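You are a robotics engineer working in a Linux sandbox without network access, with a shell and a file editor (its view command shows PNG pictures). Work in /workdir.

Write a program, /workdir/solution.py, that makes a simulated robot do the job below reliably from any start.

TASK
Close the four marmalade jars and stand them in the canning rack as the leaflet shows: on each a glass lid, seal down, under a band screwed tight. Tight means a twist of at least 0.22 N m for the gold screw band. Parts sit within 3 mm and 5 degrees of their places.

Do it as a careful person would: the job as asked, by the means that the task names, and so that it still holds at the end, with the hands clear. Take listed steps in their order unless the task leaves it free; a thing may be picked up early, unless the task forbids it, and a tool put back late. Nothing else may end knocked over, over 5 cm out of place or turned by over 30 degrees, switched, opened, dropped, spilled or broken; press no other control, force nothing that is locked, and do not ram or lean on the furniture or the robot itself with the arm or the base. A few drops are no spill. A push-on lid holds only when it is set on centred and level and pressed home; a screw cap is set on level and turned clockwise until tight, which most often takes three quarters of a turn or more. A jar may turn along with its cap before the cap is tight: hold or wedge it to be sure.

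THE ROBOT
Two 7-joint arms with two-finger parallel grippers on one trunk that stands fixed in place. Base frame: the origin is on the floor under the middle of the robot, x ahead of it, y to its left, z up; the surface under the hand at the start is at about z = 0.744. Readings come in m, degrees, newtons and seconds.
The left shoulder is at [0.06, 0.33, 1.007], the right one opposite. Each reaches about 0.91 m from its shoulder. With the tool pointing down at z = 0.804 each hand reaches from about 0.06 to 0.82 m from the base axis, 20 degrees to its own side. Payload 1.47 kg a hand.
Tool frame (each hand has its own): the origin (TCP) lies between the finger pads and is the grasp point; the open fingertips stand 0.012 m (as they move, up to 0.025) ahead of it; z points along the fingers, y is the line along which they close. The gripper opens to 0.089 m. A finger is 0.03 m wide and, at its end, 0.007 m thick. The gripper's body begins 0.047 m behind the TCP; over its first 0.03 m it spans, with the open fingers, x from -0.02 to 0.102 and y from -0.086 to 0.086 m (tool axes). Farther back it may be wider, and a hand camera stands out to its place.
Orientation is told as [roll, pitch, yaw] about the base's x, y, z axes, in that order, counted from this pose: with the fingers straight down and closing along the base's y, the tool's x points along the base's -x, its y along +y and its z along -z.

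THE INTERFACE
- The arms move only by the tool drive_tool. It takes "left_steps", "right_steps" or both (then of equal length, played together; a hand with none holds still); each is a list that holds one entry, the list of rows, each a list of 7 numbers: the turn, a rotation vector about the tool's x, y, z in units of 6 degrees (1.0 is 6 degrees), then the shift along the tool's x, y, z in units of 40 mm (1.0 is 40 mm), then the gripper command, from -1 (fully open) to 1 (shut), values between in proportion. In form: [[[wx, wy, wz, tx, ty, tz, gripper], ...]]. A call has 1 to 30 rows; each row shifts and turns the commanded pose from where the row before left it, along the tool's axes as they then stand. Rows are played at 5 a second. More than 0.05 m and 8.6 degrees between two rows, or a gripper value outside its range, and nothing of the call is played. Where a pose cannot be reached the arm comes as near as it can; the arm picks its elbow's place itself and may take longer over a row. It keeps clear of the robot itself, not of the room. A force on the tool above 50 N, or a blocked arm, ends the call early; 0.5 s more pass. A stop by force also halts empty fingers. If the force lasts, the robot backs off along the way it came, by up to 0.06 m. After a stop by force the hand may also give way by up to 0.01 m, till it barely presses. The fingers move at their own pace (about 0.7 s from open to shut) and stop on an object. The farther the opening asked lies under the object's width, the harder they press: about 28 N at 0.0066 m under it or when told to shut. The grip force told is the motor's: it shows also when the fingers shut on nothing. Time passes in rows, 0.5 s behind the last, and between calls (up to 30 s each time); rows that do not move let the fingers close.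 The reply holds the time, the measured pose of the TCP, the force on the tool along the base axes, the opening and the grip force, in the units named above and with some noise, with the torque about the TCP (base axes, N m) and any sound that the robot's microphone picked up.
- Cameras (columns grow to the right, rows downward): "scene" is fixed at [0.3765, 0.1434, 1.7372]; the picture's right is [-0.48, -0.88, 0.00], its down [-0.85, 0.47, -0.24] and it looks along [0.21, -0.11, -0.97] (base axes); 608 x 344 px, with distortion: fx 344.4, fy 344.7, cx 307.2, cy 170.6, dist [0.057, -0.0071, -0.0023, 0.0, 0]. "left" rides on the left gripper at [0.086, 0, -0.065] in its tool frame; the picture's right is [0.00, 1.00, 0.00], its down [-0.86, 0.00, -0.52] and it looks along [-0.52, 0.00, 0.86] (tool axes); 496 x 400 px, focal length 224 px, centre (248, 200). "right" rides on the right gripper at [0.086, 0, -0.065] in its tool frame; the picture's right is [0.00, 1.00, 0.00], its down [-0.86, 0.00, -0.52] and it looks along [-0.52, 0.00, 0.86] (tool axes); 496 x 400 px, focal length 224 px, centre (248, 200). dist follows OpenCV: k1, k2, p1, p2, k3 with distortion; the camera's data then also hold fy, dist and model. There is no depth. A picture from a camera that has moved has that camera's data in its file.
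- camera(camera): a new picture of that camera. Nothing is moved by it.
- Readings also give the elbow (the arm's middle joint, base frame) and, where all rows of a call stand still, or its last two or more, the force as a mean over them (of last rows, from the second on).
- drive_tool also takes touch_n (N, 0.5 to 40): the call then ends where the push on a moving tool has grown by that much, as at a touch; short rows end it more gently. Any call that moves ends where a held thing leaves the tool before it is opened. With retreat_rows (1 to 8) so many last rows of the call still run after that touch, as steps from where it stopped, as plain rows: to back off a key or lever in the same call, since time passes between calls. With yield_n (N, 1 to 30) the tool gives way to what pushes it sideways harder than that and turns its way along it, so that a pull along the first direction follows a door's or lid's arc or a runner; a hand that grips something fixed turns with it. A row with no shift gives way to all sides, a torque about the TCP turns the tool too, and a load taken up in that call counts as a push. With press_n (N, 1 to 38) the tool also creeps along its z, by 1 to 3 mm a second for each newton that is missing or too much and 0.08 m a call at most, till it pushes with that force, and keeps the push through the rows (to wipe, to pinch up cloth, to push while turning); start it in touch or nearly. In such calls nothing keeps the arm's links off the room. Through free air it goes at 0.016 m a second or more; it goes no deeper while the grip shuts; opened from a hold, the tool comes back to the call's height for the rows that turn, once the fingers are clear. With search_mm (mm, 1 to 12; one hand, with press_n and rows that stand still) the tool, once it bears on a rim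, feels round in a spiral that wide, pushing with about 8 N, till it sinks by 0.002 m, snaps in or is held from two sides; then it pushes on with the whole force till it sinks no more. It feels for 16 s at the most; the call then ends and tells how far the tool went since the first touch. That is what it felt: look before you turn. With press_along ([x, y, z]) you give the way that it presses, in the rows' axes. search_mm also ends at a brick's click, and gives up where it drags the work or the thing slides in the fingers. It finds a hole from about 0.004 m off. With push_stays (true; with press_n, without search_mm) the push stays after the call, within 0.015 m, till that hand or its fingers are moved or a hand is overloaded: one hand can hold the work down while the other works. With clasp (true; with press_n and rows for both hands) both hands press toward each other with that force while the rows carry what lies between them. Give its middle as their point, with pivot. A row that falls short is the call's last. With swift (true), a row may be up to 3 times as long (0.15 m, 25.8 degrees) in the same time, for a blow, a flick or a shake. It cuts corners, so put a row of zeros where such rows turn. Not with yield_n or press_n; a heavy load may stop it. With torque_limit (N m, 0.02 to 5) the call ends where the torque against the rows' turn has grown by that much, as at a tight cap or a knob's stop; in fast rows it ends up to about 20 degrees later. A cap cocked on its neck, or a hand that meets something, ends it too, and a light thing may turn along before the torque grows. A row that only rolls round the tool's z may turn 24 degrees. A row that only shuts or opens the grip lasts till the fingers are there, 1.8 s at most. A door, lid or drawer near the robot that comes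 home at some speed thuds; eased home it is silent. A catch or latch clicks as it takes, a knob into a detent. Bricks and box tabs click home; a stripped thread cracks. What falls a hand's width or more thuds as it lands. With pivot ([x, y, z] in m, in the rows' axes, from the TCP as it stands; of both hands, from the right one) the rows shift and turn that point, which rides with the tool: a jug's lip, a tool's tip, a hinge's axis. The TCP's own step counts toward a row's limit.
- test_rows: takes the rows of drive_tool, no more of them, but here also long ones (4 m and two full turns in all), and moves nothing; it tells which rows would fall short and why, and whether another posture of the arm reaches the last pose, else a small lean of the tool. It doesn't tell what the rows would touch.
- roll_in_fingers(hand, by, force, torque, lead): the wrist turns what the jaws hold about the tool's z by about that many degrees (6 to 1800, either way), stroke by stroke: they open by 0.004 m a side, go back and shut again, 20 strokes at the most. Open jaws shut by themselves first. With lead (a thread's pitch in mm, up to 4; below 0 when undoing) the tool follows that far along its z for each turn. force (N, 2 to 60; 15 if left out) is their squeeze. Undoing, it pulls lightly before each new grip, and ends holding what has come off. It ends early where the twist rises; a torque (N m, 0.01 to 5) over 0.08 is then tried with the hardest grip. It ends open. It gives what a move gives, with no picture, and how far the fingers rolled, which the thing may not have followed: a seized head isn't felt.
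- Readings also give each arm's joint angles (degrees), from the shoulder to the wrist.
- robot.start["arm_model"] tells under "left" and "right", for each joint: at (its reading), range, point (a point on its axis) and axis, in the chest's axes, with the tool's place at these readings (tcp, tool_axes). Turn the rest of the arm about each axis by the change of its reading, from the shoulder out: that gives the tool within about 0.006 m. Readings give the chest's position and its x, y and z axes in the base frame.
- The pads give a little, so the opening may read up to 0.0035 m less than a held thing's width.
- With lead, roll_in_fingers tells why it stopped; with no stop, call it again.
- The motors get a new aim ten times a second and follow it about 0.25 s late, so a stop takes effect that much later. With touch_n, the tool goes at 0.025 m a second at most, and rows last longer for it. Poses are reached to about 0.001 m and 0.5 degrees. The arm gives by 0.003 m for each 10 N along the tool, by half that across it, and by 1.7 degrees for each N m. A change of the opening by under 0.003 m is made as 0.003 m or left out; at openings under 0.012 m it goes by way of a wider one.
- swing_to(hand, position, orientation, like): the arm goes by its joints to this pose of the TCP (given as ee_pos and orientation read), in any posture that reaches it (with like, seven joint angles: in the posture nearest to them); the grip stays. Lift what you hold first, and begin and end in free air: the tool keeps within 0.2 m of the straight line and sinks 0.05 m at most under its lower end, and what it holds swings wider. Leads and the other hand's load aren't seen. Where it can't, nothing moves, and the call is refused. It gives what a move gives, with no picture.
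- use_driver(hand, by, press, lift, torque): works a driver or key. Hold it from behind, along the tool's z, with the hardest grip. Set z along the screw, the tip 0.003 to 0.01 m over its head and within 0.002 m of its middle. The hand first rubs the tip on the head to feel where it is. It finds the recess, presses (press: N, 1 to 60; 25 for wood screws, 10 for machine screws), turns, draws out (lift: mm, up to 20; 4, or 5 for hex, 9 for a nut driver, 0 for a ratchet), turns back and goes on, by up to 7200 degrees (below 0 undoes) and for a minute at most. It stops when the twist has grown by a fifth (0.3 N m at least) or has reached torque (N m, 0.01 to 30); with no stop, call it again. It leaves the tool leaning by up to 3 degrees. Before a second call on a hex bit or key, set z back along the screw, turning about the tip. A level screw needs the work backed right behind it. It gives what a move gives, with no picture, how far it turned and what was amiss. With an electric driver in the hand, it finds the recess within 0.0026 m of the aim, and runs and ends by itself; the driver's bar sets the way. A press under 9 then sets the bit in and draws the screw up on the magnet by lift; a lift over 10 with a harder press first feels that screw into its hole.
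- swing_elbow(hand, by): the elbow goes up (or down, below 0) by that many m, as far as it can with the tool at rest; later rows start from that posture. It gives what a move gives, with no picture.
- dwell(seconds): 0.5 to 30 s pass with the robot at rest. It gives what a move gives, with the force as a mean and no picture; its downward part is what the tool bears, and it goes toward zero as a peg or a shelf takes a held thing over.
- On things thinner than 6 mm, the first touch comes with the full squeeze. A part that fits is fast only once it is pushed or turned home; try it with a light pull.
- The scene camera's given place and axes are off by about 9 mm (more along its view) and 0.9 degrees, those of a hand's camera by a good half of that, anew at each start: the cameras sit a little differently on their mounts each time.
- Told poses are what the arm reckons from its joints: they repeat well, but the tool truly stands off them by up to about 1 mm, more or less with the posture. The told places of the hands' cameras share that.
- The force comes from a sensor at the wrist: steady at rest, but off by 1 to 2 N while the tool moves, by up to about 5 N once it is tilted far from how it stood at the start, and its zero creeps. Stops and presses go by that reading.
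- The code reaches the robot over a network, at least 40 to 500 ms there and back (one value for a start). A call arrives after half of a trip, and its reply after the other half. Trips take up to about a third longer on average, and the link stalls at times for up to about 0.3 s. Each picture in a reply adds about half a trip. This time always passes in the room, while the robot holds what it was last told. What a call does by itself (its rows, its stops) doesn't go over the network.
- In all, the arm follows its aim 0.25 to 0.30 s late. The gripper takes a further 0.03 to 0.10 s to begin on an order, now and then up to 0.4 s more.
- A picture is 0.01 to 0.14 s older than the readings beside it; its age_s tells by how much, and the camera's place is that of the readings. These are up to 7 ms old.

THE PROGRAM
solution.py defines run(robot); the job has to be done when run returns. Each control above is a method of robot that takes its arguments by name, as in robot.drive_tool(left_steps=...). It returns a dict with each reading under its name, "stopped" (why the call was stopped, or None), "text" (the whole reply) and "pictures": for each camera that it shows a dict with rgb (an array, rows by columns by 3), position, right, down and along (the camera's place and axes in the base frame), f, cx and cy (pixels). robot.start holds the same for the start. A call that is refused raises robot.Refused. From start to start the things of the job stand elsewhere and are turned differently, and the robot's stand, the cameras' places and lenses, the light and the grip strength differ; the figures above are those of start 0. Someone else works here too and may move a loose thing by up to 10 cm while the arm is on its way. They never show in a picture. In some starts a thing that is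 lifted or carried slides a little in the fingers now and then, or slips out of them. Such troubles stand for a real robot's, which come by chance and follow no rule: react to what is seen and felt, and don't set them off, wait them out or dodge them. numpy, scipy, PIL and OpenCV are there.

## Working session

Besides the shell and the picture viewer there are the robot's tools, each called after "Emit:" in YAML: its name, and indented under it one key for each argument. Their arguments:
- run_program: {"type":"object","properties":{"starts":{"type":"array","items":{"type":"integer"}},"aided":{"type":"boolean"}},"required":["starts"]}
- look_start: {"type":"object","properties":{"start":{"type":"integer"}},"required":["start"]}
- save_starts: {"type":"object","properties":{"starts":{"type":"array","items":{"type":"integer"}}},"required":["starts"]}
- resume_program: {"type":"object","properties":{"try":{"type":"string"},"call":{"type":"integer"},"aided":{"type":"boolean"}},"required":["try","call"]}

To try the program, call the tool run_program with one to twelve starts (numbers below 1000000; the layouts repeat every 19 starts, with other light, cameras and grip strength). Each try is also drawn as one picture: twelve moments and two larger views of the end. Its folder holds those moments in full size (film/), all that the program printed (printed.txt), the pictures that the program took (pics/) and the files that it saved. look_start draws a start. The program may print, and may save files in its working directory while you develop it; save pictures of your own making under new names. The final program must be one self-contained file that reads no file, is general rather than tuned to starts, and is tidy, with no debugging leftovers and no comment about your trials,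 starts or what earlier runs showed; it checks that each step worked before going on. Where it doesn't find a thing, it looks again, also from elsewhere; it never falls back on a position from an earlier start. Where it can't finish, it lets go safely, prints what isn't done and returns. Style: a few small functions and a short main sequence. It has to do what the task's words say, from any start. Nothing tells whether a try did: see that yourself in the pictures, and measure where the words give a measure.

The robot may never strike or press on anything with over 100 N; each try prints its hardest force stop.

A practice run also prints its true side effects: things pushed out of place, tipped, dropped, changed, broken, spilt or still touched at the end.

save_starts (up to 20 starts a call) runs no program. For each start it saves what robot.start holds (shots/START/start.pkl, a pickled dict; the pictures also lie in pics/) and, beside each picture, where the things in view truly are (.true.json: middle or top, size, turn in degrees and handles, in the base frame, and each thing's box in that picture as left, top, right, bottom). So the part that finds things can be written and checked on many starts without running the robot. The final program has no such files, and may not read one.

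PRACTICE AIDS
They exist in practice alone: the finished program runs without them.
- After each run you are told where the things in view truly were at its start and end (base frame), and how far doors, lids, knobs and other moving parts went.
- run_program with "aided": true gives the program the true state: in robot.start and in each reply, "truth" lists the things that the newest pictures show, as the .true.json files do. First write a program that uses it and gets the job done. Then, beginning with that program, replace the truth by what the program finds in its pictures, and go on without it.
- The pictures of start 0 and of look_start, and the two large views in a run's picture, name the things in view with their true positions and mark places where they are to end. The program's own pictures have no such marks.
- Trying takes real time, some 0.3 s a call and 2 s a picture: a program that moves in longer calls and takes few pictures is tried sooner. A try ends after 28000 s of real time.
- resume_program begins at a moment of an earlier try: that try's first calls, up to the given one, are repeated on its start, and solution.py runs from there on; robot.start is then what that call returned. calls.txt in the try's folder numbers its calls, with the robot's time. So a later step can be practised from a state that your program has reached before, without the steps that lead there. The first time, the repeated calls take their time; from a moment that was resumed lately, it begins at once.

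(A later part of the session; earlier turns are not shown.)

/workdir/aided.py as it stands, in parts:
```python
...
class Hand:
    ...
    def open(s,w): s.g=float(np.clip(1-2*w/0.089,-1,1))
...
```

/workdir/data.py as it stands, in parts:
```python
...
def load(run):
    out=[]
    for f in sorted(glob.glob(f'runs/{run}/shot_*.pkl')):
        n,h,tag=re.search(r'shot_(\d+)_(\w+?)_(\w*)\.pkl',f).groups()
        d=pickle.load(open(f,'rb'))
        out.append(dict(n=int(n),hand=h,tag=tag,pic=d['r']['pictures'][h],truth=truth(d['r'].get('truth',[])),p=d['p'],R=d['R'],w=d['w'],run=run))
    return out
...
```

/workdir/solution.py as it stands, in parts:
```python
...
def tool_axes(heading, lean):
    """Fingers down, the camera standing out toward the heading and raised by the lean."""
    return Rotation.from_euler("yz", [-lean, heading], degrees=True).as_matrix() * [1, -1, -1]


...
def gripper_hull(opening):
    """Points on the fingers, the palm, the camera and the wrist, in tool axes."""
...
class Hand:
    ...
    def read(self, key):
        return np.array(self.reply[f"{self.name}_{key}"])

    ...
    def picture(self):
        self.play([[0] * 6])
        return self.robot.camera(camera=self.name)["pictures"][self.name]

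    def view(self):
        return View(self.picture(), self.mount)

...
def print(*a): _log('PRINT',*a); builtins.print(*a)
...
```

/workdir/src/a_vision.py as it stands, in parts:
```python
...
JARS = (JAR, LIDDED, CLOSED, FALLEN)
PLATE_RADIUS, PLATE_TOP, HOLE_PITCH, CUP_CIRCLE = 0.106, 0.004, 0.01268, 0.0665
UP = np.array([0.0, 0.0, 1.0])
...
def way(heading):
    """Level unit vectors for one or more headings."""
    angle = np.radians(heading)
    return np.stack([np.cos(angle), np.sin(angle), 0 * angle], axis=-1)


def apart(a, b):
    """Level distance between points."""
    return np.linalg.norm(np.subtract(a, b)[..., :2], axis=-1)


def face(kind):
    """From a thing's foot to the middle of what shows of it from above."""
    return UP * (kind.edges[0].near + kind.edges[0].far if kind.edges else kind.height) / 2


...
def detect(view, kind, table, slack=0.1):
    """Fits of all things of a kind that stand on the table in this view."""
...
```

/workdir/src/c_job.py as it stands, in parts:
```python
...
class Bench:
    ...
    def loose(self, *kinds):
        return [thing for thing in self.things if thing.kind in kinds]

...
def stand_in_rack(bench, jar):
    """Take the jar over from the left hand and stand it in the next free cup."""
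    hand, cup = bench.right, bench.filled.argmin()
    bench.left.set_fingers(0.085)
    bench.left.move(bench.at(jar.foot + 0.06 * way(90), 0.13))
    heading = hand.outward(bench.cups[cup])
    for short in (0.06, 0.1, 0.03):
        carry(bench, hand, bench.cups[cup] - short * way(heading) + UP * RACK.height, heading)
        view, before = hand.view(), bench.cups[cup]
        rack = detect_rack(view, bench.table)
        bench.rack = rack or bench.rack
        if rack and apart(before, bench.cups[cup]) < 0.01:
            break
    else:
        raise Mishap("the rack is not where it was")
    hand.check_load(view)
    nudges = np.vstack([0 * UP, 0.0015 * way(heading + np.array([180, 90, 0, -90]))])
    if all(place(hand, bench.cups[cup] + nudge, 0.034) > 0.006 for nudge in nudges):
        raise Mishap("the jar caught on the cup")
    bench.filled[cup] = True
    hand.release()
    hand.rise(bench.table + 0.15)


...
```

Emit:
run_program:
  starts: [126,131,132,133,134,135,136,137]
  aided: true

```text
start 126: the program ran to its end; ended at 867 s after 526 calls; force stops 0; side effects: none; picture: runs/037_start126/film.png
truly, at the start (base frame, m): canning rack middle [0.682, 0.009, 0.765], turned -95.0 degrees; marmalade jar middle [0.661, 0.32, 0.777], turned -82.0 degrees; glass jar lid middle [0.489, 0.033, 0.744], turned -90.0 degrees; marmalade jar middle [0.722, 0.219, 0.777], turned -78.0 degrees; glass jar lid middle [0.647, 0.198, 0.744], turned -99.0 degrees; marmalade jar middle [0.739, -0.167, 0.777], turned -95.0 degrees; glass jar lid middle [0.49, 0.104, 0.744], turned -86.0 degrees; marmalade jar middle [0.792, -0.262, 0.777], turned -90.0 degrees; glass jar lid middle [0.553, 0.196, 0.744], turned -84.0 degrees; gold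 screw band middle [0.486, -0.044, 0.748], turned -100.0 degrees; gold screw band middle [0.628, -0.175, 0.748], turned -69.0 degrees; gold screw band middle [0.611, -0.283, 0.748], turned -116.0 degrees; gold screw band middle [0.499, -0.19, 0.748], turned -79.0 degrees
truly, at the end (base frame, m): canning rack middle [0.682, 0.009, 0.765], turned -94.0 degrees; marmalade jar middle [0.639, 0.06, 0.781], turned 111.0 degrees; glass jar lid middle [0.733, 0.053, 0.823], turned 150.0 degrees; marmalade jar middle [0.726, -0.041, 0.781], turned 108.0 degrees; glass jar lid middle [0.631, -0.032, 0.823], turned 97.0 degrees; marmalade jar middle [0.732, 0.053, 0.781], turned 175.0 degrees; glass jar lid middle [0.726, -0.042, 0.823], turned 137.0 degrees; marmalade jar middle [0.631, -0.032, 0.781], turned -180.0 degrees; glass jar lid middle [0.639, 0.06, 0.823], turned 155.0 degrees; gold screw band middle [0.732, 0.053, 0.821], turned 44.0 degrees; gold screw band middle [0.639, 0.06, 0.821], turned 79.0 degrees; gold screw band middle [0.631, -0.032, 0.821], turned 16.0 degrees; gold screw band middle [0.726, -0.041, 0.821], turned 39.0 degrees
All four jars are closed and stand in the rack.

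start 131: the program ran to its end; ended at 1118 s after 590 calls; force stops 0; side effects: none; picture: runs/037_start131/film.png
truly, at the start (base frame, m): canning rack middle [0.656, -0.007, 0.764], turned -89.0 degrees; marmalade jar middle [0.788, 0.276, 0.777], turned -92.0 degrees; glass jar lid middle [0.5, 0.026, 0.744], turned -80.0 degrees; marmalade jar middle [0.691, 0.178, 0.777], turned -129.0 degrees; glass jar lid middle [0.592, 0.17, 0.744], turned -102.0 degrees; marmalade jar middle [0.766, -0.188, 0.777], turned -106.0 degrees; glass jar lid middle [0.406, -0.003, 0.744], turned -60.0 degrees; marmalade jar middle [0.713, -0.286, 0.777], turned -87.0 degrees; glass jar lid middle [0.468, 0.151, 0.744], turned -60.0 degrees; gold screw band middle [0.502, -0.056, 0.748], turned -85.0 degrees; gold screw band middle [0.676, -0.198, 0.748], turned -75.0 degrees; gold screw band middle [0.555, -0.299, 0.748], turned -79.0 degrees; gold screw band middle [0.498, -0.184, 0.748], turned -115.0 degrees
truly, at the end (base frame, m): canning rack middle [0.656, -0.007, 0.764], turned -89.0 degrees; marmalade jar middle [0.609, -0.054, 0.781], turned 90.0 degrees; glass jar lid middle [0.609, -0.054, 0.823], turned 94.0 degrees; marmalade jar middle [0.701, 0.041, 0.781], turned 62.0 degrees; glass jar lid middle [0.608, 0.04, 0.823], turned 131.0 degrees; marmalade jar middle [0.608, 0.041, 0.781], turned 166.0 degrees; glass jar lid middle [0.704, -0.054, 0.823], turned 150.0 degrees; marmalade jar middle [0.704, -0.053, 0.781], turned -158.0 degrees; glass jar lid middle [0.7, 0.041, 0.823], turned 172.0 degrees; gold screw band middle [0.609, -0.054, 0.821], turned 133.0 degrees; gold screw band middle [0.608, 0.041, 0.821], turned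 52.0 degrees; gold screw band middle [0.704, -0.053, 0.821], turned 48.0 degrees; gold screw band middle [0.701, 0.041, 0.821], turned 17.0 degrees
close_next_jar: the lid is not between the fingers
All four jars are closed and stand in the rack.

start 132: the program ran to its end; ended at 987 s after 588 calls; force stops 0; side effects: none; picture: runs/037_start132/film.png
truly, at the start (base frame, m): canning rack middle [0.728, -0.102, 0.774], turned -99.0 degrees; marmalade jar middle [0.865, 0.177, 0.787], turned -121.0 degrees; glass jar lid middle [0.525, -0.047, 0.754], turned -106.0 degrees; marmalade jar middle [0.737, 0.116, 0.787], turned -127.0 degrees; glass jar lid middle [0.644, 0.094, 0.754], turned -99.0 degrees; marmalade jar middle [0.795, -0.299, 0.787], turned -72.0 degrees; glass jar lid middle [0.506, 0.034, 0.754], turned -73.0 degrees; marmalade jar middle [0.794, -0.413, 0.787], turned -75.0 degrees; glass jar lid middle [0.573, 0.152, 0.754], turned -72.0 degrees; gold screw band middle [0.522, -0.141, 0.758], turned -72.0 degrees; gold screw band middle [0.646, -0.27, 0.758], turned -94.0 degrees; gold screw band middle [0.559, -0.322, 0.758], turned -106.0 degrees; gold screw band middle [0.498, -0.229, 0.758], turned -75.0 degrees
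truly, at the end (base frame, m): canning rack middle [0.729, -0.101, 0.774], turned -98.0 degrees; marmalade jar middle [0.691, -0.048, 0.791], turned 82.0 degrees; glass jar lid middle [0.783, -0.061, 0.833], turned 104.0 degrees; marmalade jar middle [0.783, -0.061, 0.791], turned 67.0 degrees; glass jar lid middle [0.676, -0.141, 0.833], turned 116.0 degrees; marmalade jar middle [0.769, -0.155, 0.791], turned -128.0 degrees; glass jar lid middle [0.769, -0.155, 0.833], turned 169.0 degrees; marmalade jar middle [0.676, -0.142, 0.791], turned -172.0 degrees; glass jar lid middle [0.691, -0.049, 0.833], turned 164.0 degrees; gold screw band middle [0.783, -0.061, 0.831], turned 40.0 degrees; gold screw band middle [0.691, -0.048, 0.831], turned 39.0 degrees; gold screw band middle [0.676, -0.142, 0.831], turned 15.0 degrees; gold screw band middle [0.769, -0.155, 0.831], turned 58.0 degrees
close_next_jar: the jar is not between the fingers
All four jars are closed and stand in the rack.

start 133: the program ran to its end; ended at 1224 s after 611 calls; force stops 0; side effects: none; picture: runs/037_start133/film.png
truly, at the start (base frame, m): canning rack middle [0.706, -0.035, 0.769], turned -96.0 degrees; marmalade jar middle [0.775, 0.251, 0.782], turned -105.0 degrees; glass jar lid middle [0.531, 0.022, 0.749], turned -80.0 degrees; marmalade jar middle [0.739, 0.131, 0.782], turned -102.0 degrees; glass jar lid middle [0.641, 0.142, 0.749], turned -110.0 degrees; marmalade jar middle [0.702, -0.222, 0.782], turned -84.0 degrees; glass jar lid middle [0.451, 0.034, 0.749], turned -117.0 degrees; marmalade jar middle [0.795, -0.227, 0.782], turned -73.0 degrees; glass jar lid middle [0.669, 0.272, 0.749], turned -103.0 degrees; gold screw band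 middle [0.528, -0.057, 0.753], turned -96.0 degrees; gold screw band middle [0.598, -0.209, 0.753], turned -93.0 degrees; gold screw band middle [0.564, -0.313, 0.753], turned -84.0 degrees; gold screw band middle [0.443, -0.088, 0.753], turned -77.0 degrees; leaflet middle [0.951, 0.033, 0.874], turned -89.0 degrees
truly, at the end (base frame, m): canning rack middle [0.706, -0.035, 0.769], turned -96.0 degrees; marmalade jar middle [0.664, 0.017, 0.786], turned 86.0 degrees; glass jar lid middle [0.749, -0.087, 0.828], turned 134.0 degrees; marmalade jar middle [0.758, 0.007, 0.786], turned 138.0 degrees; glass jar lid middle [0.664, 0.017, 0.828], turned 122.0 degrees; marmalade jar middle [0.749, -0.086, 0.786], turned -158.0 degrees; glass jar lid middle [0.758, 0.006, 0.828], turned 128.0 degrees; marmalade jar middle [0.654, -0.077, 0.786], turned -175.0 degrees; glass jar lid middle [0.655, -0.077, 0.828], turned 120.0 degrees; gold screw band middle [0.749, -0.086, 0.825], turned 3.0 degrees; gold screw band middle [0.664, 0.017, 0.825], turned 45.0 degrees; gold screw band middle [0.654, -0.077, 0.825], turned 39.0 degrees; gold screw band middle [0.758, 0.007, 0.825], turned 73.0 degrees
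close_next_jar: the jar is not where it was
close_next_jar: the closed jar slipped out of the fingers
All four jars are closed and stand in the rack.

start 134: the program ran to its end; ended at 888 s after 524 calls; force stops 0; side effects: none; picture: runs/037_start134/film.png
truly, at the start (base frame, m): canning rack middle [0.709, -0.073, 0.768], turned -99.0 degrees; marmalade jar middle [0.892, 0.177, 0.781], turned -118.0 degrees; glass jar lid middle [0.516, -0.003, 0.748], turned -103.0 degrees; marmalade jar middle [0.77, 0.107, 0.781], turned -125.0 degrees; glass jar lid middle [0.669, 0.104, 0.748], turned -114.0 degrees; marmalade jar middle [0.719, -0.259, 0.781], turned -89.0 degrees; glass jar lid middle [0.569, 0.07, 0.748], turned -85.0 degrees; marmalade jar middle [0.704, -0.354, 0.781], turned -87.0 degrees; glass jar lid middle [0.683, 0.235, 0.748], turned -64.0 degrees; gold screw band middle [0.501, -0.097, 0.752], turned -102.0 degrees; gold screw band middle [0.611, -0.228, 0.752], turned -107.0 degrees; gold screw band middle [0.59, -0.369, 0.752], turned -89.0 degrees; gold screw band middle [0.476, -0.181, 0.752], turned -85.0 degrees
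truly, at the end (base frame, m): canning rack middle [0.709, -0.073, 0.768], turned -99.0 degrees; marmalade jar middle [0.657, -0.113, 0.785], turned 71.0 degrees; glass jar lid middle [0.764, -0.034, 0.827], turned 127.0 degrees; marmalade jar middle [0.763, -0.035, 0.785], turned 73.0 degrees; glass jar lid middle [0.67, -0.021, 0.827], turned 127.0 degrees; marmalade jar middle [0.749, -0.127, 0.785], turned -165.0 degrees; glass jar lid middle [0.748, -0.127, 0.827], turned 128.0 degrees; marmalade jar middle [0.671, -0.02, 0.785], turned -171.0 degrees; glass jar lid middle [0.656, -0.113, 0.827], turned 153.0 degrees; gold screw band middle [0.763, -0.035, 0.824], turned 38.0 degrees; gold screw band middle [0.671, -0.02, 0.824], turned 44.0 degrees; gold screw band middle [0.657, -0.113, 0.824], turned 34.0 degrees; gold screw band middle [0.749, -0.127, 0.824], turned 33.0 degrees
All four jars are closed and stand in the rack.

start 135: the program ran to its end; ended at 901 s after 535 calls; force stops 0; side effects: none; picture: runs/037_start135/film.png
truly, at the start (base frame, m): canning rack middle [0.691, 0.004, 0.774], turned -89.0 degrees; marmalade jar middle [0.759, 0.308, 0.787], turned -135.0 degrees; glass jar lid middle [0.518, 0.033, 0.754], turned -74.0 degrees; marmalade jar middle [0.727, 0.181, 0.787], turned -93.0 degrees; glass jar lid middle [0.642, 0.19, 0.754], turned -56.0 degrees; marmalade jar middle [0.786, -0.173, 0.787], turned -58.0 degrees; glass jar lid middle [0.527, 0.118, 0.754], turned -94.0 degrees; marmalade jar middle [0.753, -0.31, 0.787], turned -83.0 degrees; glass jar lid middle [0.646, 0.313, 0.754], turned -63.0 degrees; gold screw band middle [0.481, -0.05, 0.758], turned -89.0 degrees; gold screw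 band middle [0.67, -0.171, 0.758], turned -79.0 degrees; gold screw band middle [0.601, -0.255, 0.758], turned -101.0 degrees; gold screw band middle [0.459, -0.131, 0.758], turned -100.0 degrees
truly, at the end (base frame, m): canning rack middle [0.691, 0.004, 0.774], turned -89.0 degrees; marmalade jar middle [0.646, -0.043, 0.791], turned 48.0 degrees; glass jar lid middle [0.74, -0.041, 0.833], turned 110.0 degrees; marmalade jar middle [0.738, 0.051, 0.791], turned 103.0 degrees; glass jar lid middle [0.644, 0.051, 0.833], turned 171.0 degrees; marmalade jar middle [0.74, -0.042, 0.791], turned -157.0 degrees; glass jar lid middle [0.738, 0.05, 0.833], turned 129.0 degrees; marmalade jar middle [0.644, 0.051, 0.791], turned -163.0 degrees; glass jar lid middle [0.646, -0.043, 0.833], turned 169.0 degrees; gold screw band middle [0.738, 0.051, 0.831], turned 44.0 degrees; gold screw band middle [0.646, -0.043, 0.831], turned 53.0 degrees; gold screw band middle [0.644, 0.051, 0.831], turned 28.0 degrees; gold screw band middle [0.74, -0.042, 0.831], turned 22.0 degrees
All four jars are closed and stand in the rack.

start 136: the program ran to its end; ended at 1173 s after 589 calls; force stops 0; side effects: none; picture: runs/037_start136/film.png
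truly, at the start (base frame, m): canning rack middle [0.683, -0.048, 0.764], turned -85.0 degrees; marmalade jar middle [0.779, 0.241, 0.777], turned -73.0 degrees; glass jar lid middle [0.516, -0.006, 0.744], turned -110.0 degrees; marmalade jar middle [0.691, 0.157, 0.777], turned -107.0 degrees; glass jar lid middle [0.566, 0.14, 0.744], turned -106.0 degrees; marmalade jar middle [0.699, -0.222, 0.777], turned -100.0 degrees; glass jar lid middle [0.401, -0.035, 0.744], turned -85.0 degrees; marmalade jar middle [0.712, -0.338, 0.777], turned -84.0 degrees; glass jar lid middle [0.599, 0.21, 0.744], turned -87.0 degrees; gold screw band middle [0.479, -0.086, 0.748], turned -81.0 degrees; gold screw band middle [0.577, -0.219, 0.748], turned -89.0 degrees; gold screw band middle [0.587, -0.3, 0.748], turned -111.0 degrees; gold screw band middle [0.473, -0.227, 0.748], turned -92.0 degrees
truly, at the end (base frame, m): canning rack middle [0.683, -0.048, 0.764], turned -85.0 degrees; marmalade jar middle [0.641, -0.098, 0.781], turned 124.0 degrees; glass jar lid middle [0.633, -0.005, 0.823], turned 86.0 degrees; marmalade jar middle [0.727, 0.003, 0.781], turned 109.0 degrees; glass jar lid middle [0.736, -0.09, 0.823], turned 116.0 degrees; marmalade jar middle [0.735, -0.09, 0.781], turned 156.0 degrees; glass jar lid middle [0.726, 0.003, 0.823], turned 147.0 degrees; marmalade jar middle [0.634, -0.005, 0.781], turned -161.0 degrees; glass jar lid middle [0.641, -0.098, 0.823], turned 131.0 degrees; gold screw band middle [0.727, 0.003, 0.821], turned 52.0 degrees; gold screw band middle [0.634, -0.005, 0.821], turned 44.0 degrees; gold screw band middle [0.641, -0.098, 0.821], turned 7.0 degrees; gold screw band middle [0.735, -0.09, 0.821], turned 35.0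 degrees
close_next_jar: the jar is not where it was
All four jars are closed and stand in the rack.

start 137: the program ran to its end; ended at 1005 s after 533 calls; force stops 0; side effects: none; picture: runs/037_start137/film.png
truly, at the start (base frame, m): canning rack middle [0.654, -0.016, 0.772], turned -92.0 degrees; marmalade jar middle [0.753, 0.262, 0.785], turned -125.0 degrees; glass jar lid middle [0.497, 0.009, 0.752], turned -72.0 degrees; marmalade jar middle [0.754, 0.175, 0.785], turned -86.0 degrees; glass jar lid middle [0.635, 0.148, 0.752], turned -90.0 degrees; marmalade jar middle [0.708, -0.214, 0.785], turned -91.0 degrees; glass jar lid middle [0.473, 0.113, 0.752], turned -111.0 degrees; marmalade jar middle [0.775, -0.339, 0.785], turned -49.0 degrees; glass jar lid middle [0.526, 0.235, 0.752], turned -117.0 degrees; gold screw band middle [0.451, -0.071, 0.756], turned -98.0 degrees; gold screw band middle [0.597, -0.202, 0.756], turned -85.0 degrees; gold screw band middle [0.617, -0.353, 0.756], turned -68.0 degrees; gold screw band middle [0.493, -0.186, 0.756], turned -66.0 degrees
truly, at the end (base frame, m): canning rack middle [0.654, -0.016, 0.772], turned -92.0 degrees; marmalade jar middle [0.61, 0.033, 0.789], turned 69.0 degrees; glass jar lid middle [0.607, -0.061, 0.831], turned -123.0 degrees; marmalade jar middle [0.699, -0.065, 0.789], turned 147.0 degrees; glass jar lid middle [0.61, 0.034, 0.831], turned 150.0 degrees; marmalade jar middle [0.704, 0.03, 0.789], turned -176.0 degrees; glass jar lid middle [0.705, 0.03, 0.831], turned 123.0 degrees; marmalade jar middle [0.607, -0.061, 0.789], turned -128.0 degrees; glass jar lid middle [0.7, -0.066, 0.831], turned 103.0 degrees; gold screw band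 middle [0.704, 0.03, 0.829], turned 44.0 degrees; gold screw band middle [0.61, 0.033, 0.829], turned 62.0 degrees; gold screw band middle [0.607, -0.061, 0.829], turned 83.0 degrees; gold screw band middle [0.699, -0.065, 0.829], turned 67.0 degrees
All four jars are closed and stand in the rack.
```

```bash
cd /workdir && ./C 037; echo; ./S 037 | grep -v "^==" | cut -c1-170 | head -30
```

```text
126 | [-2.   0.7] 3.9 t4 P 567 549 | [ 1.8 -0.9] 0.4 t2 559 564 | [ 1.5 -1.1] -0.5 t0 567 549 | [ 1.8 -0.9] 4.8 t1 P 556 567 
131 | [ 0.6 -1.5] -0.1 t0 564 554 | [-1.2  1.3] 4.8 t1 P 561 564 | [-0.1 -1.5] 4.9 t1 P 561 564 | [-1.9  0.9] -0.4 t1 561 564 
132 | [0.7 1.4] 5.1 t2 P S 556 568 | [-1.8 -1. ] -0.1 t0 568 548 | [ 1.5 -1.1] 0.6 t1 564 56 | [-0.6  1.5] 5.2 t0 P S 568 556 
133 | [-2.3 -0.2] -0.5 t0 56 565 | [-2.1 -0.6] 0.5 t3 555 568 | [-1.8 -0.9] 0.4 t1 555 568 | [ 0.9 -1.4] -0.1 t0 555 568 
134 | [ 0.9 -1.4] 0.1 t0 565 56 | [-2.3 -0.3] -0.2 t0 553 568 | [-2.3  0.3] -2.4 t0 553 568 | [-0.8  1.4] -0.1 t0 565 555 
135 | [-1.9  0.9] 5.5 t1 P S 556 564 | [-0.3  1.5] 5.8 t0 P 556 568 | [2.3 0.2] 5.1 t2 P 553 568 | [0.7 1.4] 6.4 t0 P S 564 564 
136 | [-2.3  0.1] 4.8 t0 P 547 568 | [-1.7  1. ] 5.0 t0 P 557 563 | [-1.8  1. ] -0.7 t3 563 56 | [2.3 0.3] 0.6 t1 P 56 563 
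137 | [ 2.3 -0. ] 3.1 t7 P S 564 561 | [2.  0.8] 5.0 t3 P 568 554 | [-0.3 -1.5] -0.2 t0 554 568 | [-1.3 -1.2] -0.5 t1 551 568 
    99 close_next_jar: the lid is not between the fingers | l 194.8 put_on_lid.set_on_jar.pick.take [0.4665, 0.1517, 0.7658] [-0.3, 0.2, 96.4]
    131 search : [0.0007, -0.0043, -0.0062]']
    206 close_next_jar: the jar is not between the fingers | r 336.3 fetch_jar.pick.take [0.7882, -0.2988, 0.8124] [0.0, 29.7, -177.4]
    597 search  [-0.0014, -0.0012, -0.0053]']
    69 close_next_jar: the jar is not where it was | r 153.2 fetch_jar.pick.confirm [0.6863, -0.1694, 0.8866] [0.5, 30.3, -170.1]
    345 close_next_jar: the closed jar slipped out of the fingers | r 628.5 stand_in_rack.carry [0.4448, -0.0912, 0.8546] [-0.1, 30.2, -103.4]
    131 search : [-0.0004, 0.0004, -0.0052]']
    560 search : [0.0007, -0.0015, -0.0062]']
    102 close_next_jar: the jar is not where it was | l 204.4 put_on_lid.set_on_jar.confirm [0.4304, 0.1214, 0.8799] [-0.1, 0.2, 89.9]
    129 search h: [0.0001, 0.0008, -0.0056]']
```

```bash
cd /workdir && python3 - <<'E'
p='src/c_job.py'; s=open(p).read()
s=s.replace('''"""Take the jar over from the left hand and stand it in the next free cup."""''','''"""Let go with the left hand, and carry the jar by its band into the next free cup."""''')
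open(p,'w').write(s)
E
./mk; awk 'length>100{print FILENAME":"FNR": "length": "$0}' solution.py; python3 -m pyflakes solution.py 2>&1 | head; python3 - <<'E'
import ast,re
s=open('/workdir/solution.py').read(); t=ast.parse(s)
for n in ast.walk(t):
    if isinstance(n,ast.FunctionDef):
        if len(re.findall(r'\b'+n.name+r'\b',s))<2: print('unused',n.name)
        names={x.id for x in ast.walk(n) if isinstance(x,ast.Name) and isinstance(x.ctx,ast.Load)}
        st={x.id for x in ast.walk(n) if isinstance(x,ast.Name) and isinstance(x.ctx,ast.Store)}
        for a in [a.arg for a in n.args.args]+list(st):
            if a not in names and a not in('_','self'): print('unused in',n.name,a)
print(len(s.split('\n')), re.findall(r'truth|open\(|pickle|start \d',s))
E
```

```text
solution.py:73: 101:     return picture["position"] + axes @ mount[:3], axes @ Rotation.from_rotvec(mount[3:]).as_matrix()
solution.py:219: 101:         marks += [(kind, camera, picture, (fit.foot + face(kind) - view.eye) @ view.axes / fit.scale)
solution.py:479: 101:         return apart(fit.foot, self.rack.foot) > PLATE_RADIUS and (fit.quality > 0.85 or not doubted)
solution.py:549: 102:         return len(self.loose(*JARS)) >= sum(~self.filled) and lids >= jars and bands >= jars + lidded
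solution.py:651: 103:     """Carry the load's foot to a goal, straight or in a bow, as low as the things on the way allow."""
solution.py:655: 101:     bow = np.outer(np.sin(np.linspace(0, np.pi, 30)), [*np.cross(UP, end[:3] - hand.position), 0, 0])
solution.py:657: 102:     hull = np.vstack([gripper_hull(2 * load.kind.radius), load.foot + rims @ tool_axes(0, load.lean)])
python3.13: No module named pyflakes
unused run
931 []
```

```bash
cd /workdir && python3 - <<'E'
def rep(p,pairs):
    s=open(p).read()
    for a,b in pairs:
        assert s.count(a)==1,a
        s=s.replace(a,b)
    open(p,'w').write(s)
rep('src/a_vision.py',[
('''    return picture["position"] + axes @ mount[:3], axes @ Rotation.from_rotvec(mount[3:]).as_matrix()''',
'''    turn = Rotation.from_rotvec(mount[3:]).as_matrix()
    return picture["position"] + axes @ mount[:3], axes @ turn'''),
('''        marks += [(kind, camera, picture, (fit.foot + face(kind) - view.eye) @ view.axes / fit.scale)
                  for kind in (LID, BAND) for fit in detect(view, kind, unknowns[12], slack)
                  if fit.quality > 0.8]
''','''        for kind in (LID, BAND):
            for fit in detect(view, kind, unknowns[12], slack):
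                if fit.quality > 0.8:
                    ray = (fit.foot + face(kind) - view.eye) @ view.axes / fit.scale
                    marks.append((kind, camera, picture, ray))
''')])
rep('src/c_job.py',[
('''        return apart(fit.foot, self.rack.foot) > PLATE_RADIUS and (fit.quality > 0.85 or not doubted)''',
'''        off_rack = apart(fit.foot, self.rack.foot) > PLATE_RADIUS
        return off_rack and (fit.quality > 0.85 or not doubted)'''),
('''        return len(self.loose(*JARS)) >= sum(~self.filled) and lids >= jars and bands >= jars + lidded''',
'''        return (len(self.loose(*JARS)) >= sum(~self.filled)
                and lids >= jars and bands >= jars + lidded)'''),
("Carry the load's foot to a goal, straight or in a bow, as low as the things on the way allow.","Carry the load's foot to a goal, straight or in a bow, just clear of what is on the way."),
('''    bow = np.outer(np.sin(np.linspace(0, np.pi, 30)), [*np.cross(UP, end[:3] - hand.position), 0, 0])
''','''    across = np.cross(UP, end[:3] - hand.position)
    bow = np.outer(np.sin(np.linspace(0, np.pi, 30)), [*across, 0, 0])
'''),
('''    hull = np.vstack([gripper_hull(2 * load.kind.radius), load.foot + rims @ tool_axes(0, load.lean)])''',
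'''    hull = np.r_[gripper_hull(2 * load.kind.radius), load.foot + rims @ tool_axes(0, load.lean)]''')])
E
./mk; awk 'length>100' solution.py; tail -8 solution.py
```

```text
def run(robot):
    bench = Bench(robot)
    if all(persist(bench, step) for step in (calibrate, *[close_next_jar] * 4, finish)):
        print("All four jars are closed and stand in the rack.")
    else:
        print(f"Not done: {sum(~bench.filled)} of the four jars are not closed and in the rack.")
```

Emit:
run_program:
  starts: [200,201,202,203,204,205,206,207,208,209]

```text
start 200: the program ran to its end; ended at 1459 s after 846 calls; force stops 0; side effects: none; picture: runs/038_start200/film.png
truly, at the start (base frame, m): canning rack middle [0.665, -0.023, 0.764], turned -89.0 degrees; marmalade jar middle [0.747, 0.257, 0.777], turned -84.0 degrees; glass jar lid middle [0.493, 0.006, 0.744], turned -79.0 degrees; marmalade jar middle [0.75, 0.149, 0.777], turned -127.0 degrees; glass jar lid middle [0.655, 0.162, 0.744], turned -98.0 degrees; marmalade jar middle [0.715, -0.206, 0.777], turned -80.0 degrees; glass jar lid middle [0.5, 0.083, 0.744], turned -91.0 degrees; marmalade jar middle [0.784, -0.318, 0.777], turned -55.0 degrees; glass jar lid middle [0.557, 0.284, 0.744], turned -109.0 degrees; gold screw band middle [0.467, -0.069, 0.748], turned -97.0 degrees; gold screw band middle [0.623, -0.2, 0.748], turned -87.0 degrees; gold screw band middle [0.611, -0.299, 0.748], turned -65.0 degrees; gold screw band middle [0.539, -0.209, 0.748], turned -94.0 degrees
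truly, at the end (base frame, m): canning rack middle [0.665, -0.023, 0.764], turned -89.0 degrees; marmalade jar middle [0.618, 0.024, 0.781], turned 144.0 degrees; glass jar lid middle [0.712, -0.069, 0.823], turned 87.0 degrees; marmalade jar middle [0.712, 0.025, 0.781], turned 38.0 degrees; glass jar lid middle [0.618, 0.023, 0.823], turned 172.0 degrees; marmalade jar middle [0.712, -0.07, 0.781], turned -171.0 degrees; glass jar lid middle [0.711, 0.025, 0.823], turned 142.0 degrees; marmalade jar middle [0.619, -0.071, 0.781], turned -31.0 degrees; glass jar lid middle [0.619, -0.071, 0.823], turned -128.0 degrees; gold screw band middle [0.712, 0.025, 0.821], turned 42.0 degrees; gold screw band middle [0.618, 0.024, 0.821], turned 89.0 degrees; gold screw band middle [0.619, -0.071, 0.821], turned 175.0 degrees; gold screw band middle [0.712, -0.07, 0.821], turned 5.0 degrees
close_next_jar: the jar is not where it was
close_next_jar: the jar slipped out of the fingers
close_next_jar: the closed jar slipped out of the fingers
close_next_jar: the closed jar slipped out of the fingers
All four jars are closed and stand in the rack.

start 201: the program ran to its end; ended at 1065 s after 526 calls; force stops 0; side effects: none; picture: runs/038_start201/film.png
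truly, at the start (base frame, m): canning rack middle [0.694, -0.012, 0.775], turned -97.0 degrees; marmalade jar middle [0.84, 0.271, 0.788], turned -97.0 degrees; glass jar lid middle [0.512, 0.05, 0.755], turned -125.0 degrees; marmalade jar middle [0.731, 0.184, 0.788], turned -77.0 degrees; glass jar lid middle [0.603, 0.175, 0.755], turned -89.0 degrees; marmalade jar middle [0.727, -0.19, 0.788], turned -73.0 degrees; glass jar lid middle [0.517, 0.149, 0.755], turned -111.0 degrees; marmalade jar middle [0.719, -0.305, 0.788], turned -76.0 degrees; glass jar lid middle [0.563, 0.256, 0.755], turned -113.0 degrees; gold screw band middle [0.507, -0.046, 0.759], turned -114.0 degrees; gold screw band middle [0.596, -0.176, 0.759], turned -95.0 degrees; gold screw band middle [0.577, -0.272, 0.759], turned -112.0 degrees; gold screw band middle [0.493, -0.167, 0.759], turned -74.0 degrees
truly, at the end (base frame, m): canning rack middle [0.694, -0.012, 0.775], turned -97.0 degrees; marmalade jar middle [0.642, -0.051, 0.792], turned 89.0 degrees; glass jar lid middle [0.747, 0.03, 0.834], turned 104.0 degrees; marmalade jar middle [0.734, -0.063, 0.792], turned 113.0 degrees; glass jar lid middle [0.654, 0.041, 0.834], turned 152.0 degrees; marmalade jar middle [0.747, 0.031, 0.792], turned -156.0 degrees; glass jar lid middle [0.734, -0.063, 0.834], turned 118.0 degrees; marmalade jar middle [0.653, 0.041, 0.792], turned -152.0 degrees; glass jar lid middle [0.642, -0.052, 0.834], turned 108.0 degrees; gold screw band middle [0.653, 0.041, 0.831], turned 77.0 degrees; gold screw band middle [0.734, -0.063, 0.831], turned 37.0 degrees; gold screw band middle [0.642, -0.051, 0.831], turned 18.0 degrees; gold screw band middle [0.747, 0.031, 0.831], turned 73.0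 degrees
All four jars are closed and stand in the rack.

start 202: the program ran to its end; ended at 1123 s after 651 calls; force stops 0; side effects: none; picture: runs/038_start202/film.png
truly, at the start (base frame, m): canning rack middle [0.682, 0.009, 0.762], turned -95.0 degrees; marmalade jar middle [0.661, 0.32, 0.775], turned -82.0 degrees; glass jar lid middle [0.489, 0.033, 0.742], turned -90.0 degrees; marmalade jar middle [0.722, 0.219, 0.775], turned -78.0 degrees; glass jar lid middle [0.647, 0.198, 0.742], turned -99.0 degrees; marmalade jar middle [0.739, -0.167, 0.775], turned -95.0 degrees; glass jar lid middle [0.49, 0.104, 0.742], turned -86.0 degrees; marmalade jar middle [0.792, -0.262, 0.775], turned -90.0 degrees; glass jar lid middle [0.553, 0.196, 0.742], turned -84.0 degrees; gold screw band middle [0.486, -0.044, 0.746], turned -100.0 degrees; gold screw band middle [0.628, -0.175, 0.746], turned -69.0 degrees; gold screw band middle [0.611, -0.283, 0.746], turned -116.0 degrees; gold screw band middle [0.499, -0.19, 0.746], turned -79.0 degrees
truly, at the end (base frame, m): canning rack middle [0.682, 0.009, 0.762], turned -95.0 degrees; marmalade jar middle [0.639, 0.06, 0.779], turned 110.0 degrees; glass jar lid middle [0.733, 0.053, 0.821], turned 153.0 degrees; marmalade jar middle [0.732, 0.053, 0.779], turned 123.0 degrees; glass jar lid middle [0.632, -0.033, 0.821], turned -118.0 degrees; marmalade jar middle [0.726, -0.04, 0.779], turned 164.0 degrees; glass jar lid middle [0.725, -0.041, 0.821], turned 137.0 degrees; marmalade jar middle [0.632, -0.032, 0.779], turned -37.0 degrees; glass jar lid middle [0.639, 0.06, 0.821], turned 151.0 degrees; gold screw band middle [0.732, 0.053, 0.819], turned 44.0 degrees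; gold screw band middle [0.639, 0.06, 0.819], turned 77.0 degrees; gold screw band middle [0.632, -0.032, 0.819], turned 160.0 degrees; gold screw band middle [0.726, -0.04, 0.819], turned 52.0 degrees
close_next_jar: the closed jar slipped out of the fingers
All four jars are closed and stand in the rack.

start 203: the program ran to its end; ended at 939 s after 551 calls; force stops 0; side effects: none; picture: runs/038_start203/film.png
truly, at the start (base frame, m): canning rack middle [0.697, -0.041, 0.764], turned -91.0 degrees; marmalade jar middle [0.711, 0.252, 0.777], turned -139.0 degrees; glass jar lid middle [0.544, 0.026, 0.744], turned -108.0 degrees; marmalade jar middle [0.733, 0.133, 0.777], turned -94.0 degrees; glass jar lid middle [0.629, 0.165, 0.744], turned -81.0 degrees; marmalade jar middle [0.685, -0.212, 0.777], turned -72.0 degrees; glass jar lid middle [0.461, 0.118, 0.744], turned -84.0 degrees; marmalade jar middle [0.688, -0.334, 0.777], turned -101.0 degrees; glass jar lid middle [0.558, 0.223, 0.744], turned -87.0 degrees; gold screw band middle [0.465, -0.031, 0.748], turned -97.0 degrees; gold screw band middle [0.598, -0.207, 0.748], turned -88.0 degrees; gold screw band middle [0.509, -0.303, 0.748], turned -62.0 degrees; gold screw band middle [0.485, -0.173, 0.748], turned -126.0 degrees
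truly, at the end (base frame, m): canning rack middle [0.697, -0.041, 0.764], turned -91.0 degrees; marmalade jar middle [0.651, 0.007, 0.781], turned 66.0 degrees; glass jar lid middle [0.649, -0.087, 0.823], turned 82.0 degrees; marmalade jar middle [0.744, -0.088, 0.781], turned 98.0 degrees; glass jar lid middle [0.651, 0.007, 0.823], turned 152.0 degrees; marmalade jar middle [0.744, 0.005, 0.781], turned 166.0 degrees; glass jar lid middle [0.744, 0.005, 0.823], turned 147.0 degrees; marmalade jar middle [0.65, -0.087, 0.781], turned 170.0 degrees; glass jar lid middle [0.744, -0.089, 0.823], turned 129.0 degrees; gold screw band middle [0.744, -0.088, 0.821], turned 5.0 degrees; gold screw band middle [0.651, 0.007, 0.821], turned 48.0 degrees; gold screw band middle [0.65, -0.087, 0.821], turned 67.0 degrees; gold screw band middle [0.744, 0.005, 0.821], turned 11.0 degrees
close_next_jar: the band is not between the fingers
All four jars are closed and stand in the rack.

start 204: the program ran to its end; ended at 910 s after 525 calls; force stops 0; side effects: none; picture: runs/038_start204/film.png
truly, at the start (base frame, m): canning rack middle [0.724, -0.065, 0.773], turned -82.0 degrees; marmalade jar middle [0.73, 0.243, 0.786], turned -79.0 degrees; glass jar lid middle [0.544, -0.002, 0.753], turned -70.0 degrees; marmalade jar middle [0.829, 0.117, 0.786], turned -106.0 degrees; glass jar lid middle [0.731, 0.113, 0.753], turned -83.0 degrees; marmalade jar middle [0.734, -0.255, 0.786], turned -91.0 degrees; glass jar lid middle [0.459, 0.02, 0.753], turned -64.0 degrees; marmalade jar middle [0.757, -0.374, 0.786], turned -90.0 degrees; glass jar lid middle [0.537, 0.194, 0.753], turned -96.0 degrees; gold screw band middle [0.523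, -0.118, 0.757], turned -60.0 degrees; gold screw band middle [0.628, -0.246, 0.757], turned -75.0 degrees; gold screw band middle [0.518, -0.301, 0.757], turned -78.0 degrees; gold screw band middle [0.541, -0.201, 0.757], turned -87.0 degrees
truly, at the end (base frame, m): canning rack middle [0.725, -0.065, 0.773], turned -83.0 degrees; marmalade jar middle [0.767, -0.012, 0.79], turned 109.0 degrees; glass jar lid middle [0.779, -0.105, 0.832], turned 133.0 degrees; marmalade jar middle [0.672, -0.024, 0.79], turned 90.0 degrees; glass jar lid middle [0.684, -0.118, 0.832], turned 129.0 degrees; marmalade jar middle [0.779, -0.105, 0.79], turned 159.0 degrees; glass jar lid middle [0.766, -0.012, 0.832], turned -174.0 degrees; marmalade jar middle [0.684, -0.118, 0.79], turned -180.0 degrees; glass jar lid middle [0.672, -0.024, 0.832], turned 130.0 degrees; gold screw band middle [0.767, -0.012, 0.83], turned 69.0 degrees; gold screw band middle [0.684, -0.118, 0.83], turned 51.0 degrees; gold screw band middle [0.672, -0.024, 0.83], turned 52.0 degrees; gold screw band middle [0.779, -0.105, 0.83], turned 36.0 degrees
All four jars are closed and stand in the rack.

start 205: the program ran to its end; ended at 895 s after 523 calls; force stops 0; side effects: none; picture: runs/038_start205/film.png
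truly, at the start (base frame, m): canning rack middle [0.74, -0.055, 0.766], turned -88.0 degrees; marmalade jar middle [0.775, 0.22, 0.779], turned -98.0 degrees; glass jar lid middle [0.572, -0.033, 0.746], turned -105.0 degrees; marmalade jar middle [0.8, 0.127, 0.779], turned -93.0 degrees; glass jar lid middle [0.707, 0.111, 0.746], turned -74.0 degrees; marmalade jar middle [0.82, -0.226, 0.779], turned -71.0 degrees; glass jar lid middle [0.584, 0.148, 0.746], turned -103.0 degrees; marmalade jar middle [0.863, -0.36, 0.779], turned -44.0 degrees; glass jar lid middle [0.651, 0.232, 0.746], turned -85.0 degrees; gold screw band middle [0.569, -0.119, 0.75], turned -93.0 degrees; gold screw band middle [0.723, -0.236, 0.75], turned -92.0 degrees; gold screw band middle [0.603, -0.285, 0.75], turned -54.0 degrees; gold screw band middle [0.587, -0.198, 0.75], turned -85.0 degrees
truly, at the end (base frame, m): canning rack middle [0.74, -0.055, 0.766], turned -88.0 degrees; marmalade jar middle [0.789, -0.1, 0.783], turned 87.0 degrees; glass jar lid middle [0.692, -0.009, 0.825], turned 65.0 degrees; marmalade jar middle [0.785, -0.006, 0.783], turned 134.0 degrees; glass jar lid middle [0.789, -0.1, 0.825], turned 146.0 degrees; marmalade jar middle [0.691, -0.009, 0.783], turned -171.0 degrees; glass jar lid middle [0.785, -0.007, 0.825], turned 128.0 degrees; marmalade jar middle [0.694, -0.103, 0.783], turned -136.0 degrees; glass jar lid middle [0.693, -0.103, 0.825], turned 134.0 degrees; gold screw band middle [0.691, -0.009, 0.823], turned -16.0 degrees; gold screw band middle [0.694, -0.103, 0.823], turned 36.0 degrees; gold screw band middle [0.789, -0.1, 0.823], turned 67.0 degrees; gold screw band middle [0.785, -0.006, 0.823], turned 50.0 degrees
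All four jars are closed and stand in the rack.

start 206: the program ran to its end; ended at 898 s after 525 calls; force stops 0; side effects: none; picture: runs/038_start206/film.png
truly, at the start (base frame, m): canning rack middle [0.68, -0.014, 0.766], turned -90.0 degrees; marmalade jar middle [0.695, 0.29, 0.779], turned -96.0 degrees; glass jar lid middle [0.478, 0.045, 0.746], turned -106.0 degrees; marmalade jar middle [0.707, 0.196, 0.779], turned -115.0 degrees; glass jar lid middle [0.606, 0.152, 0.746], turned -75.0 degrees; marmalade jar middle [0.747, -0.182, 0.779], turned -78.0 degrees; glass jar lid middle [0.52, 0.152, 0.746], turned -99.0 degrees; marmalade jar middle [0.803, -0.277, 0.779], turned -92.0 degrees; glass jar lid middle [0.526, 0.266, 0.746], turned -89.0 degrees; gold screw band middle [0.501, -0.034, 0.75], turned -89.0 degrees; gold screw band middle [0.625, -0.19, 0.75], turned -111.0 degrees; gold screw band middle [0.598, -0.275, 0.75], turned -88.0 degrees; gold screw band middle [0.496, -0.188, 0.75], turned -52.0 degrees
truly, at the end (base frame, m): canning rack middle [0.68, -0.014, 0.766], turned -90.0 degrees; marmalade jar middle [0.727, -0.06, 0.783], turned 82.0 degrees; glass jar lid middle [0.729, 0.033, 0.825], turned 124.0 degrees; marmalade jar middle [0.729, 0.033, 0.783], turned 105.0 degrees; glass jar lid middle [0.635, 0.034, 0.825], turned 153.0 degrees; marmalade jar middle [0.635, 0.033, 0.783], turned 171.0 degrees; glass jar lid middle [0.727, -0.06, 0.825], turned 127.0 degrees; marmalade jar middle [0.635, -0.061, 0.783], turned 179.0 degrees; glass jar lid middle [0.635, -0.06, 0.825], turned 157.0 degrees; gold screw band middle [0.635, -0.061, 0.823], turned 120.0 degrees; gold screw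 band middle [0.727, -0.06, 0.823], turned 16.0 degrees; gold screw band middle [0.635, 0.033, 0.823], turned 46.0 degrees; gold screw band middle [0.729, 0.033, 0.823], turned 78.0 degrees
close_next_jar: it found no way there; nothing moved
All four jars are closed and stand in the rack.

start 207: the program ran to its end; ended at 1352 s after 716 calls; force stops 0; side effects: none; picture: runs/038_start207/film.png
truly, at the start (base frame, m): canning rack middle [0.656, -0.007, 0.767], turned -89.0 degrees; marmalade jar middle [0.788, 0.276, 0.779], turned -92.0 degrees; glass jar lid middle [0.5, 0.026, 0.746], turned -80.0 degrees; marmalade jar middle [0.691, 0.178, 0.779], turned -129.0 degrees; glass jar lid middle [0.592, 0.17, 0.746], turned -102.0 degrees; marmalade jar middle [0.766, -0.188, 0.779], turned -106.0 degrees; glass jar lid middle [0.406, -0.003, 0.746], turned -60.0 degrees; marmalade jar middle [0.713, -0.286, 0.779], turned -87.0 degrees; glass jar lid middle [0.468, 0.151, 0.746], turned -60.0 degrees; gold screw band middle [0.502, -0.056, 0.75], turned -85.0 degrees; gold screw band middle [0.676, -0.198, 0.75], turned -75.0 degrees; gold screw band middle [0.555, -0.299, 0.75], turned -79.0 degrees; gold screw band middle [0.498, -0.184, 0.75], turned -115.0 degrees; leaflet middle [0.95, -0.066, 0.872], turned -86.0 degrees
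truly, at the end (base frame, m): canning rack middle [0.656, -0.007, 0.767], turned -89.0 degrees; marmalade jar middle [0.611, -0.055, 0.783], turned 91.0 degrees; glass jar lid middle [0.611, -0.056, 0.825], turned 86.0 degrees; marmalade jar middle [0.704, 0.041, 0.783], turned 55.0 degrees; glass jar lid middle [0.608, 0.04, 0.825], turned 136.0 degrees; marmalade jar middle [0.608, 0.04, 0.783], turned 168.0 degrees; glass jar lid middle [0.703, -0.052, 0.825], turned -82.0 degrees; marmalade jar middle [0.704, -0.053, 0.783], turned -105.0 degrees; glass jar lid middle [0.703, 0.041, 0.825], turned 162.0 degrees; gold screw band middle [0.611, -0.055, 0.823], turned 134.0 degrees; gold screw band middle [0.608, 0.04, 0.823], turned 64.0 degrees; gold screw band middle [0.704, -0.053, 0.823], turned 118.0 degrees; gold screw band middle [0.704, 0.041, 0.823], turned 15.0 degrees
close_next_jar: the closed jar slipped out of the fingers
close_next_jar: the lid slipped out of the fingers
close_next_jar: the band slipped out of the fingers
All four jars are closed and stand in the rack.

start 208: the program ran to its end; ended at 1001 s after 586 calls; force stops 0; side effects: none; picture: runs/038_start208/film.png
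truly, at the start (base frame, m): canning rack middle [0.728, -0.102, 0.761], turned -99.0 degrees; marmalade jar middle [0.865, 0.177, 0.774], turned -121.0 degrees; glass jar lid middle [0.525, -0.047, 0.741], turned -106.0 degrees; marmalade jar middle [0.737, 0.116, 0.774], turned -127.0 degrees; glass jar lid middle [0.644, 0.094, 0.741], turned -99.0 degrees; marmalade jar middle [0.795, -0.299, 0.774], turned -72.0 degrees; glass jar lid middle [0.506, 0.034, 0.741], turned -73.0 degrees; marmalade jar middle [0.794, -0.413, 0.774], turned -75.0 degrees; glass jar lid middle [0.573, 0.152, 0.741], turned -72.0 degrees; gold screw band middle [0.522, -0.141, 0.745], turned -72.0 degrees; gold screw band middle [0.646, -0.27, 0.745], turned -94.0 degrees; gold screw band middle [0.559, -0.322, 0.745], turned -106.0 degrees; gold screw band middle [0.498, -0.229, 0.745], turned -75.0 degrees
truly, at the end (base frame, m): canning rack middle [0.728, -0.101, 0.761], turned -99.0 degrees; marmalade jar middle [0.689, -0.048, 0.778], turned 74.0 degrees; glass jar lid middle [0.783, -0.062, 0.82], turned 114.0 degrees; marmalade jar middle [0.783, -0.062, 0.778], turned 57.0 degrees; glass jar lid middle [0.675, -0.14, 0.82], turned 121.0 degrees; marmalade jar middle [0.768, -0.155, 0.778], turned -168.0 degrees; glass jar lid middle [0.768, -0.154, 0.82], turned 169.0 degrees; marmalade jar middle [0.675, -0.14, 0.778], turned -173.0 degrees; glass jar lid middle [0.689, -0.047, 0.82], turned 157.0 degrees; gold screw band middle [0.783, -0.062, 0.818], turned 53.0 degrees; gold screw band middle [0.689, -0.048, 0.818], turned 38.0 degrees; gold screw band middle [0.675, -0.14, 0.818], turned 16.0 degrees; gold screw band middle [0.768, -0.155, 0.818], turned 58.0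 degrees
close_next_jar: the jar is not where it was
All four jars are closed and stand in the rack.

start 209: the program ran to its end; ended at 922 s after 522 calls; force stops 0; side effects: none; picture: runs/038_start209/film.png
truly, at the start (base frame, m): canning rack middle [0.706, -0.035, 0.758], turned -96.0 degrees; marmalade jar middle [0.775, 0.251, 0.771], turned -105.0 degrees; glass jar lid middle [0.531, 0.022, 0.738], turned -80.0 degrees; marmalade jar middle [0.739, 0.131, 0.771], turned -102.0 degrees; glass jar lid middle [0.641, 0.142, 0.738], turned -110.0 degrees; marmalade jar middle [0.702, -0.222, 0.771], turned -84.0 degrees; glass jar lid middle [0.451, 0.034, 0.738], turned -117.0 degrees; marmalade jar middle [0.795, -0.227, 0.771], turned -73.0 degrees; glass jar lid middle [0.669, 0.272, 0.738], turned -103.0 degrees; gold screw band middle [0.528, -0.057, 0.742], turned -96.0 degrees; gold screw band middle [0.598, -0.209, 0.742], turned -93.0 degrees; gold screw band middle [0.564, -0.313, 0.742], turned -84.0 degrees; gold screw band middle [0.443, -0.088, 0.742], turned -77.0 degrees
truly, at the end (base frame, m): canning rack middle [0.706, -0.035, 0.758], turned -96.0 degrees; marmalade jar middle [0.665, 0.018, 0.775], turned 95.0 degrees; glass jar lid middle [0.749, -0.086, 0.817], turned 109.0 degrees; marmalade jar middle [0.749, -0.086, 0.775], turned 133.0 degrees; glass jar lid middle [0.664, 0.017, 0.817], turned 133.0 degrees; marmalade jar middle [0.757, 0.007, 0.775], turned 177.0 degrees; glass jar lid middle [0.757, 0.006, 0.817], turned 128.0 degrees; marmalade jar middle [0.655, -0.077, 0.775], turned -173.0 degrees; glass jar lid middle [0.656, -0.077, 0.817], turned 124.0 degrees; gold screw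 band middle [0.749, -0.086, 0.815], turned -18.0 degrees; gold screw band middle [0.665, 0.018, 0.815], turned 44.0 degrees; gold screw band middle [0.655, -0.077, 0.815], turned 41.0 degrees; gold screw band middle [0.757, 0.007, 0.815], turned 70.0 degrees
All four jars are closed and stand in the rack.
```

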